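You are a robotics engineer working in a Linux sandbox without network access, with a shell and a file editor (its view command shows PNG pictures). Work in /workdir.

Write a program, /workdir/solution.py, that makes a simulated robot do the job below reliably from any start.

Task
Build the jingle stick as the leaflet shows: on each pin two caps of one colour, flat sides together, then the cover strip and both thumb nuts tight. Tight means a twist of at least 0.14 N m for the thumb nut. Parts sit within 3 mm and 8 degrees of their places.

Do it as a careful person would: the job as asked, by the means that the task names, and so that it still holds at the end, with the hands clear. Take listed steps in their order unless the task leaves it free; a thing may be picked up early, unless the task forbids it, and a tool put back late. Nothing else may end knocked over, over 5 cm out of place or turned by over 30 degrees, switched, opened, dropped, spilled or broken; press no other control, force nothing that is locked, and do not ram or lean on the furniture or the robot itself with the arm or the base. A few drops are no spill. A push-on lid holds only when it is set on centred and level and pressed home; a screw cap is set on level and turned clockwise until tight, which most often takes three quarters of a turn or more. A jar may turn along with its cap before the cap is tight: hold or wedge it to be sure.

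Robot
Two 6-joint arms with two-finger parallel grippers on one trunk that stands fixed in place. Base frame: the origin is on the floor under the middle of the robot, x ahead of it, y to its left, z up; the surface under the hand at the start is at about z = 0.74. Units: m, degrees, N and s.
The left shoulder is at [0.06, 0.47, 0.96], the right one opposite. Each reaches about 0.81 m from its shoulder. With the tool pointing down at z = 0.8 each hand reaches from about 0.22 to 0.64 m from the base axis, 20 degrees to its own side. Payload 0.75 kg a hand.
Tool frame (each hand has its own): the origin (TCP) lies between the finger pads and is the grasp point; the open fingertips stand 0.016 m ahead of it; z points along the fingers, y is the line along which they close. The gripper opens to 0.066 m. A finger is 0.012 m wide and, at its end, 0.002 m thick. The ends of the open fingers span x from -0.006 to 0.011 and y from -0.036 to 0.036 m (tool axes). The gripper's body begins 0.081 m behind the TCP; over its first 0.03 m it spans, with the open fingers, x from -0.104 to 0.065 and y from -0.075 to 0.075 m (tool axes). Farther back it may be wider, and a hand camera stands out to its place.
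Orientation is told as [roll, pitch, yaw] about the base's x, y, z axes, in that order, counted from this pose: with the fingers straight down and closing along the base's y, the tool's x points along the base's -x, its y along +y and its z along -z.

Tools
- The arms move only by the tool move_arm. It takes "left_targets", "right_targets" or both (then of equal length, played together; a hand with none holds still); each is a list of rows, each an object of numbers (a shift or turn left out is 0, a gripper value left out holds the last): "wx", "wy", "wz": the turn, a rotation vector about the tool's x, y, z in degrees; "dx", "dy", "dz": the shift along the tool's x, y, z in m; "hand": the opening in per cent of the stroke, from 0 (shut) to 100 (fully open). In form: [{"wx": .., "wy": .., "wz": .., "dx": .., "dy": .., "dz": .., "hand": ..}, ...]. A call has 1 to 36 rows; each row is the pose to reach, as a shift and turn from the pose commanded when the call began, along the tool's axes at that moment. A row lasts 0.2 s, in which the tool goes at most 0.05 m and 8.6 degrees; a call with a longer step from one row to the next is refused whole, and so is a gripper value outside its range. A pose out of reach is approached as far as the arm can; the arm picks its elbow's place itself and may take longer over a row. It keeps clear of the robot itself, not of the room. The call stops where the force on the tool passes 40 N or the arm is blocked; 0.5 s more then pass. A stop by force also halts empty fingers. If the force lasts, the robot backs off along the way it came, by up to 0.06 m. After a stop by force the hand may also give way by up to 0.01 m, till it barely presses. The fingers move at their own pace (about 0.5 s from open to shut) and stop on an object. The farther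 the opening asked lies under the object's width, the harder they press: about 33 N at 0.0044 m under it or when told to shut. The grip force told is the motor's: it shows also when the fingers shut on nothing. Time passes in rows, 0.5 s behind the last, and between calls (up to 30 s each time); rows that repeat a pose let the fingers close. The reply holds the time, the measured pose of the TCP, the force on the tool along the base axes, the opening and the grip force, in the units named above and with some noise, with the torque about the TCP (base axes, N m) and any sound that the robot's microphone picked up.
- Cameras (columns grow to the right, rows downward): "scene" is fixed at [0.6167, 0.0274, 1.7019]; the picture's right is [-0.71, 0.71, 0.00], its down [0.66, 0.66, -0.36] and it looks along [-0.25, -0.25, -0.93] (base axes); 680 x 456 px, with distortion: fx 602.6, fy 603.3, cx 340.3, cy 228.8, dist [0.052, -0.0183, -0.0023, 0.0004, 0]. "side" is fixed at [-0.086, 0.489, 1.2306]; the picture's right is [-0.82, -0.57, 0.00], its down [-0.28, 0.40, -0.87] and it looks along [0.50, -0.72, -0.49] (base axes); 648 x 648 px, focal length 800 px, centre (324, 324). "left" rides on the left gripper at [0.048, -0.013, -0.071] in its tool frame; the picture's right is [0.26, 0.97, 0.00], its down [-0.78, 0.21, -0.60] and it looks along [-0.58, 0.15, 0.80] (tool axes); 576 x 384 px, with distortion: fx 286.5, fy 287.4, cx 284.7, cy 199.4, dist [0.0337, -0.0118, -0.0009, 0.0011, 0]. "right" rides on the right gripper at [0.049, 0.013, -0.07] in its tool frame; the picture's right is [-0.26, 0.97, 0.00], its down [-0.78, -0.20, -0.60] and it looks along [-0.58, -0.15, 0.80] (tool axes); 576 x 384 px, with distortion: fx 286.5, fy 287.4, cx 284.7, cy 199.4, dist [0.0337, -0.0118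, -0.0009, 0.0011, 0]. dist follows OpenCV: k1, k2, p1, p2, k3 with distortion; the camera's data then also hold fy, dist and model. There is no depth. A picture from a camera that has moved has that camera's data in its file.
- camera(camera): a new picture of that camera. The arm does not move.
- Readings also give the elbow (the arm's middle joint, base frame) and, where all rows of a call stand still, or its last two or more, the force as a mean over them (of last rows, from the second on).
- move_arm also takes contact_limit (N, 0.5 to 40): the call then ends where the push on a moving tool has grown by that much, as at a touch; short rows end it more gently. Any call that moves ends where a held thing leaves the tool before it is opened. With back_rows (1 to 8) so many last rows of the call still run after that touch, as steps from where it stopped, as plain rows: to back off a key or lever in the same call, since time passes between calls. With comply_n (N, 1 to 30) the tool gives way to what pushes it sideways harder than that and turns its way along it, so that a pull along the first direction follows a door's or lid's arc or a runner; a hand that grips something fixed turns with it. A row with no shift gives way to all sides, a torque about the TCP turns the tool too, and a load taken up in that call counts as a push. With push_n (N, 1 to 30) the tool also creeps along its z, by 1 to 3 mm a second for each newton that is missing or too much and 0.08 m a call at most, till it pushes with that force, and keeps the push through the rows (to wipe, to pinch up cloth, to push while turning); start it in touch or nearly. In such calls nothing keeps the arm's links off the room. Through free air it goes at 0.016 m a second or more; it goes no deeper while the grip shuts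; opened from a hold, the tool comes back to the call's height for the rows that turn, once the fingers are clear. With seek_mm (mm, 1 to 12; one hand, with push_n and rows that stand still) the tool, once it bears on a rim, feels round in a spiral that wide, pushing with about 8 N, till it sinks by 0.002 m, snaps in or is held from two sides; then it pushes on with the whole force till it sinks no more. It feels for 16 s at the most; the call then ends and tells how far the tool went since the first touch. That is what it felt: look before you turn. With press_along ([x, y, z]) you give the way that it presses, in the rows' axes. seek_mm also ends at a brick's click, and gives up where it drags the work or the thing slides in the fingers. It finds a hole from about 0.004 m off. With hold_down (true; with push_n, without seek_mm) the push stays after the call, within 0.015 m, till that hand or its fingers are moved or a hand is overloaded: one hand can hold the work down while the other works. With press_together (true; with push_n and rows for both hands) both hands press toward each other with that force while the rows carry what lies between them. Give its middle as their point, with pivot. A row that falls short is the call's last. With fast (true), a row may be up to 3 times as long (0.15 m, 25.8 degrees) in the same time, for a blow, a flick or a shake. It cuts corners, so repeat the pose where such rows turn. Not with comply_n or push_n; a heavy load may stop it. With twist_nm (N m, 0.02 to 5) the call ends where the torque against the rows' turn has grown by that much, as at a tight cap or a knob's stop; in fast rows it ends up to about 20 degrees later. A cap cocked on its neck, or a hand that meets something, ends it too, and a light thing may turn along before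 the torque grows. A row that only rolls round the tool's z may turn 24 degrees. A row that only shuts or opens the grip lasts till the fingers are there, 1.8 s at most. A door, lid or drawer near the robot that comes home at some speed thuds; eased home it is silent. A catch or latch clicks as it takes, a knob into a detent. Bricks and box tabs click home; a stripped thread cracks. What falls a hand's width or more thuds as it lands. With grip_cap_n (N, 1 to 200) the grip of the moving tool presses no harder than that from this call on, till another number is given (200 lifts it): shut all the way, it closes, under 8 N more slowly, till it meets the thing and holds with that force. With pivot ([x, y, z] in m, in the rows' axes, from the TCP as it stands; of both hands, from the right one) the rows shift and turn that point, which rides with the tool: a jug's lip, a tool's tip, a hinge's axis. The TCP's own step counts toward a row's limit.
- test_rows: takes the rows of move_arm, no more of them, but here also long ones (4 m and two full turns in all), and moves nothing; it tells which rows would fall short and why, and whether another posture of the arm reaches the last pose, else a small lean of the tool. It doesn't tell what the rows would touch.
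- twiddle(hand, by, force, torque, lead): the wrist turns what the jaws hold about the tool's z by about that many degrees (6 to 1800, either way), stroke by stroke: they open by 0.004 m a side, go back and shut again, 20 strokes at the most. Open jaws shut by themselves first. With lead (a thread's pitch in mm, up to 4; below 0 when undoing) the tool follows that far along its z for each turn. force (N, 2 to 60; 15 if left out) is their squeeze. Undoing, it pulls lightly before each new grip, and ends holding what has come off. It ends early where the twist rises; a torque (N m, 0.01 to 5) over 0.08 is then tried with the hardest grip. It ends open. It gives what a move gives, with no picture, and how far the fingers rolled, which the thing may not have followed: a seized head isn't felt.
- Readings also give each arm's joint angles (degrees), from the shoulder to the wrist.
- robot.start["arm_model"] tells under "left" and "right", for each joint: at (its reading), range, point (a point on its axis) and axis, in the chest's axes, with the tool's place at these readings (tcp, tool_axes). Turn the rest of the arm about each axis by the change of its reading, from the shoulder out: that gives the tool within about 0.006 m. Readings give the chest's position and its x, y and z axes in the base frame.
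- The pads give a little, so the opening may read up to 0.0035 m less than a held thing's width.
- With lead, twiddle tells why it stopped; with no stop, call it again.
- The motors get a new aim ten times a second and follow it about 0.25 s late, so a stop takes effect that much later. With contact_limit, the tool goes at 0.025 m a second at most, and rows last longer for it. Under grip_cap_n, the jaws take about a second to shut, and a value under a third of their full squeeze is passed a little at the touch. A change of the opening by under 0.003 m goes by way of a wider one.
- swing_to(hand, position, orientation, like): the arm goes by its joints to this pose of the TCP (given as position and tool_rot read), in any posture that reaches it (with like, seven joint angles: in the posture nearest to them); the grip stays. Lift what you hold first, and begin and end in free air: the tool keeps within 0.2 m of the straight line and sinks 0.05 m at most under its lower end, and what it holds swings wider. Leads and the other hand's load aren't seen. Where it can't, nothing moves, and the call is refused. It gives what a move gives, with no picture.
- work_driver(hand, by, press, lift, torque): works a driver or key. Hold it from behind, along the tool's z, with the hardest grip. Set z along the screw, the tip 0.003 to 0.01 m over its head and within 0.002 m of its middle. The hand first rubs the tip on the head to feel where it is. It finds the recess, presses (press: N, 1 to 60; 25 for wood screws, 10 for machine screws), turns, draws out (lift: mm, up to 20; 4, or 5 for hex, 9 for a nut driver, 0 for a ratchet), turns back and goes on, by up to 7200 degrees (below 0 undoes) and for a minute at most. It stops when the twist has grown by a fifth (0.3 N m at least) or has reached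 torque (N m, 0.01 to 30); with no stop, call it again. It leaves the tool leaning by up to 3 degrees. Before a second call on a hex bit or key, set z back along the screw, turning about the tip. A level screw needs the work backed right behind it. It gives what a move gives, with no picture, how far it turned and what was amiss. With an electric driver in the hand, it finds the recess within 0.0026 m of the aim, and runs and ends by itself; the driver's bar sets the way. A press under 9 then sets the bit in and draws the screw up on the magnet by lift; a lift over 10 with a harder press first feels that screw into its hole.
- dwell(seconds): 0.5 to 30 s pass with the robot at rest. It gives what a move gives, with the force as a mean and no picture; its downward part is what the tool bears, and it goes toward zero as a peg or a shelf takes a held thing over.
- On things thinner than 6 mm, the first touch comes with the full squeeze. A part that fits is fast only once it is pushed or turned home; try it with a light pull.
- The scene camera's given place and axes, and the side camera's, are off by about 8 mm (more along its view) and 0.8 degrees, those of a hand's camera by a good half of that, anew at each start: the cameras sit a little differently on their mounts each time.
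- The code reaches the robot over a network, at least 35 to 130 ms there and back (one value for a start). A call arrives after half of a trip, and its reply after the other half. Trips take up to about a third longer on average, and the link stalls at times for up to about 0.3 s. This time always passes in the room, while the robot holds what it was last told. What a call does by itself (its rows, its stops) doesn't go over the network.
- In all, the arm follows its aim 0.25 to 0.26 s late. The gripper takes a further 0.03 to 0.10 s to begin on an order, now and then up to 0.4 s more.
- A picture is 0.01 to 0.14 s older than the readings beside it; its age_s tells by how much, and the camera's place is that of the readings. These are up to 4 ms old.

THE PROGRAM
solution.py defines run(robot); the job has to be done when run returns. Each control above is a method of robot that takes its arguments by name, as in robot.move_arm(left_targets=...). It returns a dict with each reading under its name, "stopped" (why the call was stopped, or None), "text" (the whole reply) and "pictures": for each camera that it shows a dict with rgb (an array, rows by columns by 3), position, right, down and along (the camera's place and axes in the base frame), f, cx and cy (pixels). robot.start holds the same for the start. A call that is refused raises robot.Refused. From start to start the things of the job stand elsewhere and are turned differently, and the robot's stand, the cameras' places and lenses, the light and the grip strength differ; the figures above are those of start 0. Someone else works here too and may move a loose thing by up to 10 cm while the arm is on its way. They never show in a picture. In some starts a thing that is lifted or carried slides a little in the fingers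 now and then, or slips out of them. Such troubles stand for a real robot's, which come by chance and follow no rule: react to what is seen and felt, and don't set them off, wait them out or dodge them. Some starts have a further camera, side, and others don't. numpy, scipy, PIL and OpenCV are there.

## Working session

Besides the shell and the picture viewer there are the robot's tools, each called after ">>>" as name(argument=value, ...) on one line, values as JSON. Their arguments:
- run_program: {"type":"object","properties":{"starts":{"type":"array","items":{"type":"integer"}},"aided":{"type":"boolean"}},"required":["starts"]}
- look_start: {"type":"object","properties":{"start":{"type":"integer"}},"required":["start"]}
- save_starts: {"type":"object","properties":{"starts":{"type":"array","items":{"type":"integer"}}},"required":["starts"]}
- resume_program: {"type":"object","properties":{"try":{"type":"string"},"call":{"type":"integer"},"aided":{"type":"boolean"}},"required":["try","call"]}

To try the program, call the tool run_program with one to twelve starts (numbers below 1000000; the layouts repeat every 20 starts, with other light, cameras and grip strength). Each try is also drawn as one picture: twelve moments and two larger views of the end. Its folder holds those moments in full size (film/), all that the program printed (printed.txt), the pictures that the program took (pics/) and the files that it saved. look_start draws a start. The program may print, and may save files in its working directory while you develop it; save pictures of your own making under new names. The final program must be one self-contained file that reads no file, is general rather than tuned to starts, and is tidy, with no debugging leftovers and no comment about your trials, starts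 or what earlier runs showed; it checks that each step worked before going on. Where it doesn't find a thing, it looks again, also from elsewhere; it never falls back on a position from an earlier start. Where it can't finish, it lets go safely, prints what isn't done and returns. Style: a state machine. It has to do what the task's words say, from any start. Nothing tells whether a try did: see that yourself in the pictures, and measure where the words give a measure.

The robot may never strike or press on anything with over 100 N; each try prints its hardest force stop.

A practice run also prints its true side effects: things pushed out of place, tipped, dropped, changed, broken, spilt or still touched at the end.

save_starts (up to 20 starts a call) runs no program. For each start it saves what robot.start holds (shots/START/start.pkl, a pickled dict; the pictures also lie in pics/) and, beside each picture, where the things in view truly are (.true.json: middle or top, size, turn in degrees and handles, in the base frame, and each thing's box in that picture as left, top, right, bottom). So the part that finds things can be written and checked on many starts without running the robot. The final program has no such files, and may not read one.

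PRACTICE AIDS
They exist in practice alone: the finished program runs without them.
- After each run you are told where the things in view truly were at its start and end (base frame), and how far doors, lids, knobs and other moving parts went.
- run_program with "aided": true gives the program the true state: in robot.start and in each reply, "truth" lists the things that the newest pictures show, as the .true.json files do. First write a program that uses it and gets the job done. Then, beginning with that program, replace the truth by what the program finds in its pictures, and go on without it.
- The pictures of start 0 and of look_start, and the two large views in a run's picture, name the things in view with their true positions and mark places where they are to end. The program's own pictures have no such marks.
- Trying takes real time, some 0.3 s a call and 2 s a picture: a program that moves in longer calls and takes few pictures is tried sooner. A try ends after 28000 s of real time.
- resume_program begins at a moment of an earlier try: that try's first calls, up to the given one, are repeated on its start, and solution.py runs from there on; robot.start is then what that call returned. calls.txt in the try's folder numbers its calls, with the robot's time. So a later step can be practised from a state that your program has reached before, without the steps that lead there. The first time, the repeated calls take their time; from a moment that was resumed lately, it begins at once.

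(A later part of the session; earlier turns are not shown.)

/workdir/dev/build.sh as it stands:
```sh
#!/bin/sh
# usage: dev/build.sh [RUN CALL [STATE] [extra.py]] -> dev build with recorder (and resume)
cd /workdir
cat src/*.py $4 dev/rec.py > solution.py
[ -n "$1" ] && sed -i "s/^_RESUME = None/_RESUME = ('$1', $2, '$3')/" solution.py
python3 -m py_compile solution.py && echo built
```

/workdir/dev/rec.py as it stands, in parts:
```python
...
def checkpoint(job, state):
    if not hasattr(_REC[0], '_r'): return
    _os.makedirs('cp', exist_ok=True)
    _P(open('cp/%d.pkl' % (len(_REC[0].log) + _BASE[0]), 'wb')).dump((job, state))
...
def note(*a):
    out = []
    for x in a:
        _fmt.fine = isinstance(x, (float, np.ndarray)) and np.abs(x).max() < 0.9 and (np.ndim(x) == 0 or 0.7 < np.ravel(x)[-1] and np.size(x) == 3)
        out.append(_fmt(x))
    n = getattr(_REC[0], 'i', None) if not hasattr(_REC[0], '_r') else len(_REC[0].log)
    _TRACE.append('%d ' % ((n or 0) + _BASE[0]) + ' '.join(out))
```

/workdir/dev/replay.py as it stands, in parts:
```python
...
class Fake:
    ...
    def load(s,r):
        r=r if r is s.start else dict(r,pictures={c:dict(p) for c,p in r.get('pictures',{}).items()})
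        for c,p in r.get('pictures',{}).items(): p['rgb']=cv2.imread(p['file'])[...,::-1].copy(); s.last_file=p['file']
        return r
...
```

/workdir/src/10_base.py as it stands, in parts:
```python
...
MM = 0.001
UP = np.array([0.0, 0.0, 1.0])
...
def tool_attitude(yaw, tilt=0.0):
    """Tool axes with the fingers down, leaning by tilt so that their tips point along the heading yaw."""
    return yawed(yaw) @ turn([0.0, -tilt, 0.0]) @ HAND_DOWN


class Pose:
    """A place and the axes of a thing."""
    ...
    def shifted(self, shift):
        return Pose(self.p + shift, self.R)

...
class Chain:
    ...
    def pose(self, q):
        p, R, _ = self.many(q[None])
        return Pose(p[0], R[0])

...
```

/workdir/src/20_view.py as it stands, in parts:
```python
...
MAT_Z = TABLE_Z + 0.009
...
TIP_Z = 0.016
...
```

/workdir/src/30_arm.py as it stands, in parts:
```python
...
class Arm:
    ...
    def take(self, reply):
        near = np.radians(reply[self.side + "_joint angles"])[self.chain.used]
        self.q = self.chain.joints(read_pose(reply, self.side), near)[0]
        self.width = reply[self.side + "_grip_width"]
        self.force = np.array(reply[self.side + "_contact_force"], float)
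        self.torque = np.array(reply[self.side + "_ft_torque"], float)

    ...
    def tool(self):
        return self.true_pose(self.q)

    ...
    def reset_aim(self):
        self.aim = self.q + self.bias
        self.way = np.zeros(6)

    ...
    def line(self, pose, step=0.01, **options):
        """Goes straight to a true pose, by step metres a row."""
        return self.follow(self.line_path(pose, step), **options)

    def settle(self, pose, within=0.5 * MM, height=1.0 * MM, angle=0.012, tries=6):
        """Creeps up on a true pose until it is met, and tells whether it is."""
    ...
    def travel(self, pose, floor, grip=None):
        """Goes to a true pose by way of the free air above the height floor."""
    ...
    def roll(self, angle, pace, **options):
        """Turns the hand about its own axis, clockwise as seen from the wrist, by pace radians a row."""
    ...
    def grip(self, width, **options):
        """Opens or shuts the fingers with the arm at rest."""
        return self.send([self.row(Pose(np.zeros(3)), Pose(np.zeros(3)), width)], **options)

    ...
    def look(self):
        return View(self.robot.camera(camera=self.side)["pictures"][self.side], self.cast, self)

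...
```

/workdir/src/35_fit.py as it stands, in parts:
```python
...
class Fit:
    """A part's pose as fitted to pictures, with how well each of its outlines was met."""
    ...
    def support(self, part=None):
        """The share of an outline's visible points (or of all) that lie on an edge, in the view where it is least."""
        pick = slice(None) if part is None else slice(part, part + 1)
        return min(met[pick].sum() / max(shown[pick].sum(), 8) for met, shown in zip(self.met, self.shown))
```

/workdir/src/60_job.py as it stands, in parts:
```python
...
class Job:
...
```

```bash
cd /workdir; tail -25 runs/012_start3/trace.txt | cut -c1-260; echo; cut -c1-250 runs/014_start3/trace.txt | tail -22; ls runs/012_start3/cp
```

```text
185 nut [395.6 124.7 795.1] [40 16] [42 16] [([0.388, -0.041, 0.772], -93.0, 0), ([0.396, 0.124, 0.795], 107.0, 0)]
188 rolled -279.3 drift [-0.60 0.89 0.60] [1.20 -1.50 0.50] [0.10 0.02 0.05] 0.0197 13.3 []
191 nut [395.9 123.0 794.5] [42 16] [42 16] [([0.387, -0.043, 0.772], -93.0, 0), ([0.396, 0.122, 0.795], -175.0, 0)]
199 rolled -279.1 drift [0.71 -0.79 -0.81] [1.80 -2.20 4.40] [0.05 0.09 0.09] 0.0202 13.3 []
202 nut [398.8 123.7 793.8] [41 16] [42 16] [([0.387, -0.042, 0.772], -94.0, 0), ([0.399, 0.123, 0.794], -94.0, 0)]
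209 rolled -278.9 drift [-0.00 -0.40 -0.10] [-4.60 3.80 -0.60] [-0.12 -0.07 0.10] 0.0194 13.7 []
212 nut [398.0 122.5 793.4] [41 16] [42 16] [([0.385, -0.043, 0.772], -95.0, 0), ([0.398, 0.122, 0.793], -8.0, 0)]
215 rolled -279.0 drift [-0.39 -0.99 0.29] [0.60 0.40 0.60] [0.07 0.01 0.07] 0.0194 13.7 []
218 nut [397.2 121.9 792.9] [42 15] [42 16] [([0.384, -0.043, 0.772], -95.0, 0), ([0.397, 0.121, 0.793], 72.0, 0)]
222 rolled -279.3 drift [2.71 -0.58 -0.61] [-1.70 2.20 -0.20] [-0.10 -0.04 0.08] 0.0202 12.7 []
225 nut [401.1 121.3 792.4] [39 15] [42 16] [([0.384, -0.043, 0.772], -96.0, 0), ([0.401, 0.121, 0.792], 151.0, 0)]
227 rolled -279.7 drift [0.80 0.30 -0.70] [1 -0.50 2.70] [0.11 0.01 0.04] 0.0133 13.7 []
230 nut [401.5 122.4 791.8] [0 0] [42 16] [([0.359, -0.066, 0.772], -109.0, 0), ([0.413, 0.09, 0.792], -77.0, 0)]
235 rolled -279.1 drift [-0.49 -0.39 -0.31] [3.80 -4.20 -2.40] [0.07 0.03 0.11] 0 1.90 []
238 nut [398.6 122.9 791.3] [0 0] [42 16] [([0.359, -0.066, 0.772], -109.0, 0), ([0.413, 0.09, 0.792], -77.0, 0)]
243 rolled -279.1 drift [-0.70 -0.59 -0.11] [0.70 -0.60 -2.20] [-0.03 -0.05 0.06] 0 19.2 []
246 nut [396.2 122.3 790.7] [0 0] [42 16] [([0.359, -0.066, 0.772], -109.0, 0), ([0.413, 0.09, 0.792], -77.0, 0)]
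254 rolled -279.3 drift [2.41 -0.99 -0.41] [-1.90 0.30 0.20] [0.01 0.09 0.05] 0.0008 0.1000 []
257 nut [399.4 121.1 790.5] [0 0] [42 16] [([0.36, -0.066, 0.772], -109.0, 0), ([0.415, 0.089, 0.792], -77.0, 0)]
259 rolled -279.2 drift [0.41 -0.39 -0.60] [1.10 -1.80 0.20] [0.01 0.05 0.09] 0 0 []
262 nut [399.9 120.9 790.5] [0 0] [42 16] [([0.362, -0.067, 0.772], -110.0, 0), ([0.42, 0.088, 0.792], -79.0, 0)]
270 rolled -279.4 drift [-1.91 1.01 -1.30] [2.10 -3.20 -3.40] [0.01 -0.04 0.06] 0.0008 0.1000 []
273 nut [397.1 121.6 790.5] [0 0] [42 16] [([0.362, -0.067, 0.772], -110.0, 0), ([0.42, 0.088, 0.792], -79.0, 0)]
275 rolled -279.3 drift [0.11 0.11 -0.40] [2.30 -1.90 -1.80] [-0.08 -0.01 0.07] 0 0 []
276 == finish the thumb nut at the head

225 == _x3 the thumb nut at the head
232 [([0.385, -0.043, 0.772], -96.0), ([0.403, 0.121, 0.792], 151.0)] 0.0199
233 press [4.35 -4.32 -4.92] [-6.90 6.90 23.4] [0.24 0.48 0] ['time: 269.7']
235 rolled 79.2 [4.63 -11.1 -5.23] [-9.30 6.20 30.8] [0.23 0.35 0.43] 0.0185 ['time: 273.0'] [([0.363, -0.047, 0.772], -108.0), ([0.414, 0.11, 0.792], 92.0)]
237 rolled 159.3 [9.98 -4.39 -4.94] [-7 6.90 23.9] [0.06 0.47 0.20] 0.0170 ['time: 276.5'] [([0.364, -0.048, 0.772], -108.0), ([0.416, 0.109, 0.792], 17.0)]
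239 rolled 169.2 [11.2 -3.87 -5.25] [-7.50 8.40 27.1] [0.21 0.48 0.25] 0.0168 ['time: 277.5'] [([0.364, -0.048, 0.772], -108.0), ([0.416, 0.108, 0.792], 9.0)]
241 rolled 179.5 [13.0 -3.47 -5.25] [-8.30 9.50 26.6] [0.01 0.41 0.18] 0.0166 ['time: 278.5'] [([0.364, -0.048, 0.772], -109.0), ([0.417, 0.108, 0.792], 0.0)]
243 rolled 189.2 [14.1 -3.17 -5.44] [-6.30 7.40 25.1] [0.15 0.70 0.37] 0.0166 ['time: 279.6'] [([0.364, -0.048, 0.772], -109.0), ([0.417, 0.108, 0.792], -7.0)]
245 rolled 198.8 [15.1 -3.97 -5.04] [-5.10 6.50 27.7] [0.19 0.82 0.61] 0.0172 ['time: 280.8'] [([0.364, -0.049, 0.772], -109.0), ([0.417, 0.108, 0.792], -19.0)]
247 rolled 208.5 [15.0 -5.47 -4.74] [-3.20 2.40 32.7] [0.7700 0.7600 0.8500] 0.0190 ['time: 281.9'] [([0.364, -0.049, 0.772], -109.0), ([0.416, 0.108, 0.792], -37.0)]
249 rolled 219.0 [16.5 -6.85 -4.46] [-3.80 2.40 25.7] [0.49 0.65 0.53] 0.0191 ['time: 283.1'] [([0.364, -0.049, 0.772], -109.0), ([0.417, 0.108, 0.792], -53.0)]
251 rolled 228.8 [17.3 -7.64 -4.26] [-3.30 2.30 24.7] [0.45 0.59 0.56] 0.0191 ['time: 284.1'] [([0.364, -0.049, 0.772], -109.0), ([0.417, 0.108, 0.792], -63.0)]
253 rolled 239.1 [18.0 -8.23 -4.07] [-2.10 2.90 26.3] [0.52 0.50 0.65] 0.0193 ['time: 285.2'] [([0.365, -0.049, 0.772], -109.0), ([0.417, 0.107, 0.792], -75.0)]
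255 rolled 248.8 [18.6 -9.43 -4.17] [-2.80 2.60 27.3] [0.45 0.52 0.53] 0.0192 ['time: 286.2'] [([0.365, -0.049, 0.772], -109.0), ([0.417, 0.107, 0.792], -85.0)]
257 rolled 258.9 [19.3 -10.4 -4.48] [-2.70 2.40 26.7] [0.36 0.37 0.51] 0.0192 ['time: 287.4'] [([0.365, -0.049, 0.772], -109.0), ([0.418, 0.107, 0.792], -96.0)]
259 rolled 269.3 [19.9 -11.2 -4.58] [-2.70 2.60 28.5] [0.31 0.30 0.37] 0.0191 ['time: 288.4'] [([0.365, -0.049, 0.772], -109.0), ([0.418, 0.107, 0.792], -106.0)]
261 rolled 279.8 [20.9 -12.2 -4.59] [-1.20 1.60 26.2] [0.16 0.16 0.16] 0.0188 ['time: 289.5'] [([0.365, -0.049, 0.772], -109.0), ([0.418, 0.107, 0.792], -112.0)]
263 rolled 289.3 [20.7 -13.5 -4.69] [-3 2.90 25.8] [-0.15 0.04 0.32] 0.0182 ['time: 290.5'] [([0.365, -0.049, 0.772], -109.0), ([0.418, 0.107, 0.791], -120.0)]
265 rolled 299.5 [20.6 -14.5 -4.59] [-1.90 1.20 28.3] [-0.01 0.12 0.32] 0.0182 ['time: 291.6'] [([0.365, -0.049, 0.772], -109.0), ([0.418, 0.107, 0.791], -130.0)]
267 rolled 309.1 [20.0 -15.5 -4.89] [-2 1.70 26.8] [0.14 0.18 0.41] 0.0182 ['time: 292.6'] [([0.365, -0.049, 0.772], -109.0), ([0.418, 0.107, 0.791], -140.0)]
269 rolled 314.0 [20.0 -16.3 -5.31] [-0.10 -0.90 30] [0.10 0.19 0.38] 0.0182 ['time: 293.6'] [([0.365, -0.049, 0.772], -109.0), ([0.418, 0.107, 0.791], -145.0)]
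269 == finish the thumb nut at the head
163.pkl
225.pkl
276.pkl
```

```bash
cd /workdir; cat > dev/x_nut.py <<'E'


def _x4(self):
    left, right = self.arms
    r = self.robot.dwell(seconds=0.5)
    for a in self.arms:
        a.take(r); a.reset_aim()
    def truth():
        r = self.robot.camera(camera='left')
        return [(t['centre'], t['yaw']) for t in r.get('truth', []) if ('nut' in t['name'] and t['centre'][2] > 0.78) or 'paddle' in t['name']]
    extra = lambda r: [l for l in r['text'].split('\n') if not l.startswith(('left', 'right', 'chest', 'time'))]
    grasp = Pose([0.370, -0.177, MAT_Z + 0.002 + TIP_Z], tool_attitude(np.radians(84)))
    right.travel(grasp.shifted(0.03 * UP), self.FLOOR, grip=0.05)
    right.line(grasp, 0.005); right.settle(grasp, 1 * MM, 1 * MM)
    right.grip(0.0, grip_cap_n=200)
    note('holder', right.width, right.force, truth())
    arm = left
    R = tool_attitude(np.arctan2(-arm.tool.R[0, 1], arm.tool.R[1, 1]))
    v = arm.look()
    nut = Fit(nut_outlines, Pose([0.401, 0.121, 0.7924]), [v], (0.004, 0.004, 0.0005, 0.01, 0.01, 0), 0.005)
    note('nut', nut.pose.p, nut.support())
    arm.settle(Pose([*nut.pose.p[:2], 0.7924 + 0.0130], R), 0.6 * MM, 0.7 * MM, 0.015)
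    arm.grip(0.0, grip_cap_n=200)
    note(truth(), arm.width)
    p0, q0 = arm.tool, arm.q[5]
    for k in range(22):
        r = arm.roll(np.radians(40 if k < 4 else 6), 0.1)
        note('rolled', np.degrees(q0 - arm.q[5]), np.degrees(arm.aim[5] - arm.q[5]), (arm.tool.p - p0.p) / MM, arm.force, arm.torque, arm.width, r['left_finger_force'], extra(r), truth())
        if k == 3: checkpoint(self, 'x5')
    return self.finish
Job.x4 = _x4
E
dev/build.sh 012_start3 225 x4 dev/x_nut.py
```

```text
built
```

>>> resume_program(try="012_start3", call=225, aided=true)

```text
start 3: the program ran to its end; ended at 307 s after 62 calls; force stops 0; side effects: jingle paddle is still touched; jingle nut0 is still touched; picture: runs/015_start3/film.png
truly, at the start (base frame, m): jingle paddle middle [0.385, -0.041, 0.772], turned -93.0 degrees; blue jingle cap middle [0.312, 0.205, 0.76], turned 87.0 degrees; blue jingle cap middle [0.361, -0.314, 0.76], turned 87.0 degrees; yellow jingle cap middle [0.39, 0.271, 0.76], turned 87.0 degrees; yellow jingle cap middle [0.292, -0.185, 0.76], turned 87.0 degrees; green jingle cap middle [0.289, -0.25, 0.76], turned 87.0 degrees; green jingle cap middle [0.315, 0.274, 0.76], turned 87.0 degrees; red jingle cap middle [0.286, -0.315, 0.76], turned 87.0 degrees; red jingle cap middle [0.387, 0.201, 0.76], turned 87.0 degrees; cover strip middle [0.298, 0.02, 0.76], turned -93.0 degrees; thumb nut middle [0.462, 0.089, 0.754], turned -59.0 degrees; thumb nut middle [0.291, -0.411, 0.745], turned 123.0 degrees; jingle stick project board middle [0.341, -0.012, 0.751], turned -93.0 degrees; jingle stick leaflet middle [0.644, -0.105, 0.873], turned -87.0 degrees
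truly, at the end (base frame, m): jingle paddle middle [0.384, -0.044, 0.773], turned -97.0 degrees; blue jingle cap middle [0.312, 0.204, 0.76], turned 87.0 degrees; blue jingle cap middle [0.361, -0.314, 0.76], turned 87.0 degrees; yellow jingle cap middle [0.39, 0.271, 0.76], turned 87.0 degrees; yellow jingle cap middle [0.293, -0.185, 0.76], turned 87.0 degrees; green jingle cap middle [0.289, -0.25, 0.76], turned 87.0 degrees; green jingle cap middle [0.315, 0.274, 0.76], turned 87.0 degrees; red jingle cap middle [0.286, -0.315, 0.76], turned 87.0 degrees; red jingle cap middle [0.387, 0.201, 0.76], turned 87.0 degrees; cover strip middle [0.391, 0.012, 0.784], turned -97.0 degrees; thumb nut middle [0.403, 0.12, 0.792], turned -81.0 degrees; thumb nut middle [0.291, -0.411, 0.745], turned 123.0 degrees; jingle stick project board middle [0.341, -0.012, 0.751], turned -93.0 degrees; jingle stick leaflet middle [0.644, -0.105, 0.873], turned -87.0 degrees; shirt basket middle [0.55, -0.525, 0.765], turned -180.0 degrees; teal t-shirt middle [0.559, -0.528, 0.776], its own corners (two of the hem, then the upper outer ends) [[0.555, -0.449, 0.745], [0.563, -0.521, 0.745], [0.461, -0.577, 0.745], [0.636, -0.473, 0.745]], the middle of its top edge [0.536, -0.612, 0.749], 20% lying open
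```

```bash
cd /workdir; cut -c1-250 runs/015_start3/trace.txt; cat runs/015_start3/printed.txt | tail -5
```

```text
225 == _x4 the thumb nut at the head
234 holder 0.0272 [2.50 1.80 0.30] [([0.383, -0.044, 0.772], -96.0), ([0.401, 0.12, 0.792], 151.0)]
235 nut [0.4009 0.1209 0.7925] 0.97
243 [([0.384, -0.044, 0.772], -96.0), ([0.403, 0.12, 0.792], 151.0)] 0.0199
245 rolled 39.2 -0.7478 [-0.10 -0.29 -0.01] [-0.50 1.80 -0.50] [0.01 -0.02 0.02] 0.0199 27.4 [] [([0.384, -0.044, 0.772], -96.0), ([0.402, 0.12, 0.792], 111.0)]
247 rolled 79.3 -0.6874 [0.20 -0.79 -0.21] [1.70 -1.40 4.10] [0.03 0.10 0.06] 0.0199 27.9 [] [([0.384, -0.044, 0.772], -96.0), ([0.402, 0.12, 0.792], 71.0)]
249 rolled 118.8 -1.17 [0.51 -1.29 -0.01] [-1.70 2.20 1.60] [-0.10 0.07 0.10] 0.0199 27.8 [] [([0.384, -0.044, 0.772], -96.0), ([0.402, 0.12, 0.792], 32.0)]
251 rolled 159.0 -1.03 [0.11 -1.58 -0.11] [-2.60 4.70 1.20] [-0.14 -0.01 0.14] 0.0199 27.9 [] [([0.384, -0.044, 0.772], -96.0), ([0.402, 0.12, 0.792], -8.0)]
253 rolled 165.2 -0.7891 [0.11 -1.68 -0.21] [-2.50 2.60 1.50] [-0.14 -0.04 0.09] 0.0199 28.1 [] [([0.384, -0.044, 0.772], -96.0), ([0.402, 0.12, 0.792], -14.0)]
255 rolled 171.0 -1.03 [0.01 -1.68 -0.21] [-1.90 0 1.60] [-0.09 0.01 0.11] 0.0199 28.3 [] [([0.384, -0.044, 0.772], -96.0), ([0.402, 0.12, 0.792], -20.0)]
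257 rolled 176.8 -1.18 [0.01 -1.69 -0.21] [1.10 -0.40 2.40] [-0.04 0.11 0.15] 0.0199 27.9 [] [([0.384, -0.044, 0.772], -96.0), ([0.402, 0.12, 0.792], -26.0)]
259 rolled 182.8 -1.13 [-0.19 -1.48 -0.31] [1.40 -1.40 2.50] [-0.05 0.05 0.12] 0.0199 27.7 [] [([0.384, -0.044, 0.772], -96.0), ([0.402, 0.12, 0.792], -32.0)]
261 rolled 188.9 -1.12 [-0.19 -1.49 -0.31] [-2 1.20 2.90] [-0.12 -0.03 0.15] 0.0199 28.5 [] [([0.384, -0.044, 0.772], -96.0), ([0.402, 0.12, 0.792], -38.0)]
263 rolled 195.1 -0.91 [-0.29 -1.48 -0.31] [-0.90 0.80 1.20] [-0.12 -0.10 0.16] 0.0199 28.1 [] [([0.384, -0.044, 0.772], -96.0), ([0.402, 0.12, 0.792], -44.0)]
265 rolled 200.8 -1.13 [-0.39 -1.48 -0.31] [-2.90 2.60 1] [-0.12 -0.09 0.16] 0.0199 28.3 [] [([0.384, -0.044, 0.772], -96.0), ([0.402, 0.12, 0.792], -50.0)]
267 rolled 206.8 -1.13 [-0.59 -1.39 -0.31] [-5 4.40 0.90] [-0.14 -0.09 0.18] 0.0199 27.8 [] [([0.384, -0.044, 0.772], -96.0), ([0.402, 0.12, 0.792], -56.0)]
269 rolled 213.0 -0.94 [-0.69 -1.79 -0.40] [-1.30 0.50 2] [-0.09 -0.01 0.16] 0.0198 28.1 [] [([0.384, -0.044, 0.772], -96.0), ([0.402, 0.12, 0.792], -59.0)]
271 rolled 219.3 -0.7167 [-0.99 -1.59 -0.40] [0.10 0.20 3.80] [0.12 0.08 0.08] 0.0194 27.7 [] [([0.384, -0.044, 0.772], -96.0), ([0.402, 0.12, 0.792], -59.0)]
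273 rolled 224.8 -1.21 [-1.09 -1.59 -0.40] [-2.40 2.80 1.80] [-0.09 -0.02 0.23] 0.0192 27.9 [] [([0.384, -0.044, 0.773], -96.0), ([0.402, 0.12, 0.792], -59.0)]
275 rolled 230.8 -1.22 [-1.19 -1.70 -0.40] [-4.80 4.10 0.60] [-0.17 -0.07 0.26] 0.0192 28 [] [([0.384, -0.044, 0.773], -96.0), ([0.402, 0.12, 0.792], -63.0)]
277 rolled 236.7 -1.24 [-1.29 -1.60 -0.40] [-2.80 1.90 0.50] [-0.13 -0.02 0.27] 0.0192 27.7 [] [([0.384, -0.044, 0.773], -97.0), ([0.402, 0.12, 0.792], -68.0)]
279 rolled 242.9 -1.09 [-0.69 -1.59 -0.40] [0.80 0.70 2.10] [0.06 0.03 0.32] 0.0192 27.8 [] [([0.384, -0.044, 0.773], -97.0), ([0.403, 0.12, 0.792], -73.0)]
281 rolled 248.5 -1.52 [-0.79 -1.50 -0.40] [-1.80 0.70 0.50] [-0.10 -0.05 0.39] 0.0193 28.2 [] [([0.384, -0.044, 0.773], -97.0), ([0.403, 0.12, 0.792], -78.0)]
283 rolled 254.5 -1.52 [-0.69 -1.40 -0.50] [-0.50 1.40 2.20] [-0.05 0.01 0.39] 0.0194 28 [] [([0.384, -0.044, 0.773], -97.0), ([0.403, 0.119, 0.792], -80.0)]
285 rolled 261.1 -0.8555 [-0.69 -1.30 -0.50] [-1.10 1.40 1.50] [0.05 0 0.25] 0.0199 28.3 [] [([0.384, -0.045, 0.773], -97.0), ([0.403, 0.119, 0.792], -80.0)]
287 rolled 267.0 -1.02 [-0.69 -1.10 -0.40] [-2.80 2.90 0.20] [-0.11 -0.05 0.28] 0.0199 28.1 [] [([0.384, -0.044, 0.773], -97.0), ([0.403, 0.12, 0.792], -81.0)]
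287 == finish the thumb nut at the head
```

View /workdir/runs/015_start3/film.png

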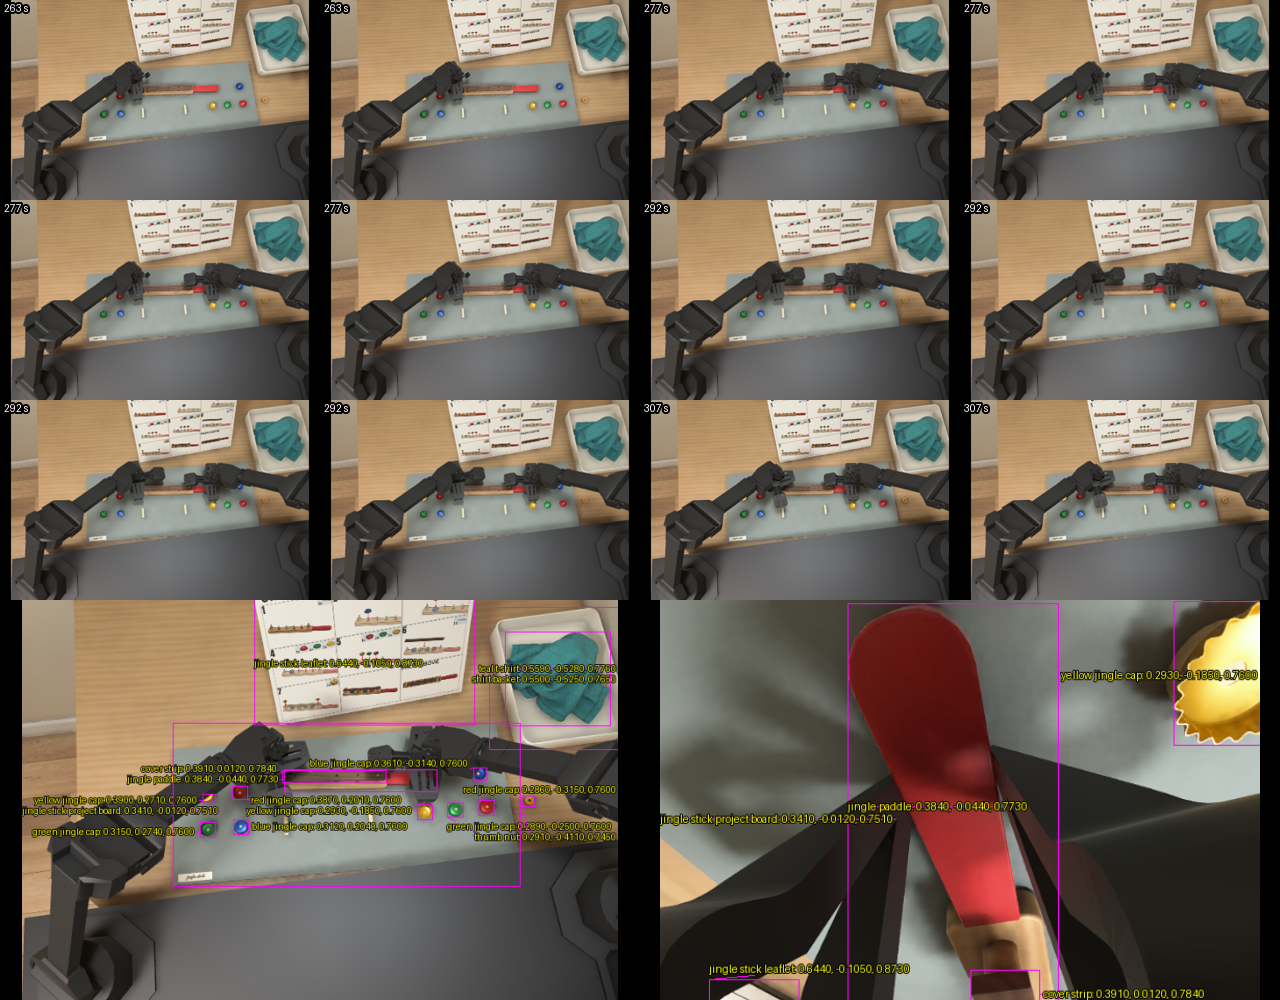

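```bash
cd /workdir
cut -c1-220 runs/008_start3/trace.txt | sed -n 14,75p; python3 - <<'E'
import pickle,numpy as np
st=pickle.load(open('/workdir/shots/0/start.pkl','rb'))
print(st['arm_model']['left']['range'])
E
```

```text
55 nut [0.2915 -0.4102 0.7455] [0.01 0.11 0.99] -0.0008
55 == choose None
55 plan left 0
55 == pick the lower blue cap
57 measure blue cap [0.3104 0.2066 0.7614] moved [-0.70 0.76 1.33] [-0.00 0.02 1.00] 1 14.2
59 measure blue cap [0.3105 0.2064 0.7611] moved [0.15 -0.19 -0.36] [-0.02 0.01 1.00] 1 43.0
66 grasp miss [0.60 -0.60 0.06]
67 width 0.0304
69 in hand [1.29 -0.07 7.95] slid [0.63 -0.49 -0.70] [0.62 -0.85 0.01] [50 20] [55 20] 0.0304
69 == place_cap the lower blue cap
71 in hand [0.87 0.64 8.16] slid [-0.42 0.71 0.21] [0.27 0.90 -0.00] [6 4] [57 20] 0.0307
71 paddle moved [-0.28 -0.67 1.60] 0.0057 [87 28 1 0 9 19 20] [91 35 8 0 9 20 20] [0.04 0.20 0.18]
72 STOPPED move_arm stopped in row 1 (left hand): the held thing left the tool; the commanded pose is now the measured one
73 in hand [1.24 -0.04 25.3] slid [0.36 -0.67 17.1] [5.59 -10.9 0.32] [30 0] [37 0] 0
73 paddle moved [-0.07 0.38 -0.06] 0.1932 [32 0 0 0 0 0 0] [51 9 0 0 7 4 0] [0.20 4.00 0.60]
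74 above miss [0.56 0.29 -0.82]
75 down miss [0.28 0.54 2.79]
76 in hand [-1.07 -1.35 33.6] slid [-2.31 -1.32 8.31] [1.92 -21.2 0.23] [37 0] [38 6] 0
79 seated [1.85 0.76 -0.36] 15.9 [65 9] [65 20]
79 paddle moved [0.61 -0.02 0.06] -0.1769 [103 13 2 19 19 20] [106 15 8 20 20 20] [0.04 0.18 0.25]
79 == choose the lower blue cap
79 plan right 16
79 == pick the upper blue cap
82 measure blue cap [0.3618 -0.3121 0.7600] moved [0.34 -0.56 -1.30] [0.02 -0.01 -1.00] 1 34.4
84 measure blue cap [0.3610 -0.3118 0.7608] moved [-0.7879 0.2298 0.8754] [0.02 -0.01 -1.00] 1 80.0
90 grasp miss [0.81 0.13 0.22]
91 width 0.0306
93 in hand [2.41 0.10 12.2] slid [0.67 0.06 -0.30] [-0.33 -2.19 0.09] [47 20] [53 20] 0.0306
93 == place_cap the upper blue cap
[[-175.0, 175.0], [-104.0, 70.0], [0.0, 0.0], [2.0, 178.0], [-175.0, 175.0], [-105.0, 126.0], [-175.0, 175.0]]
```

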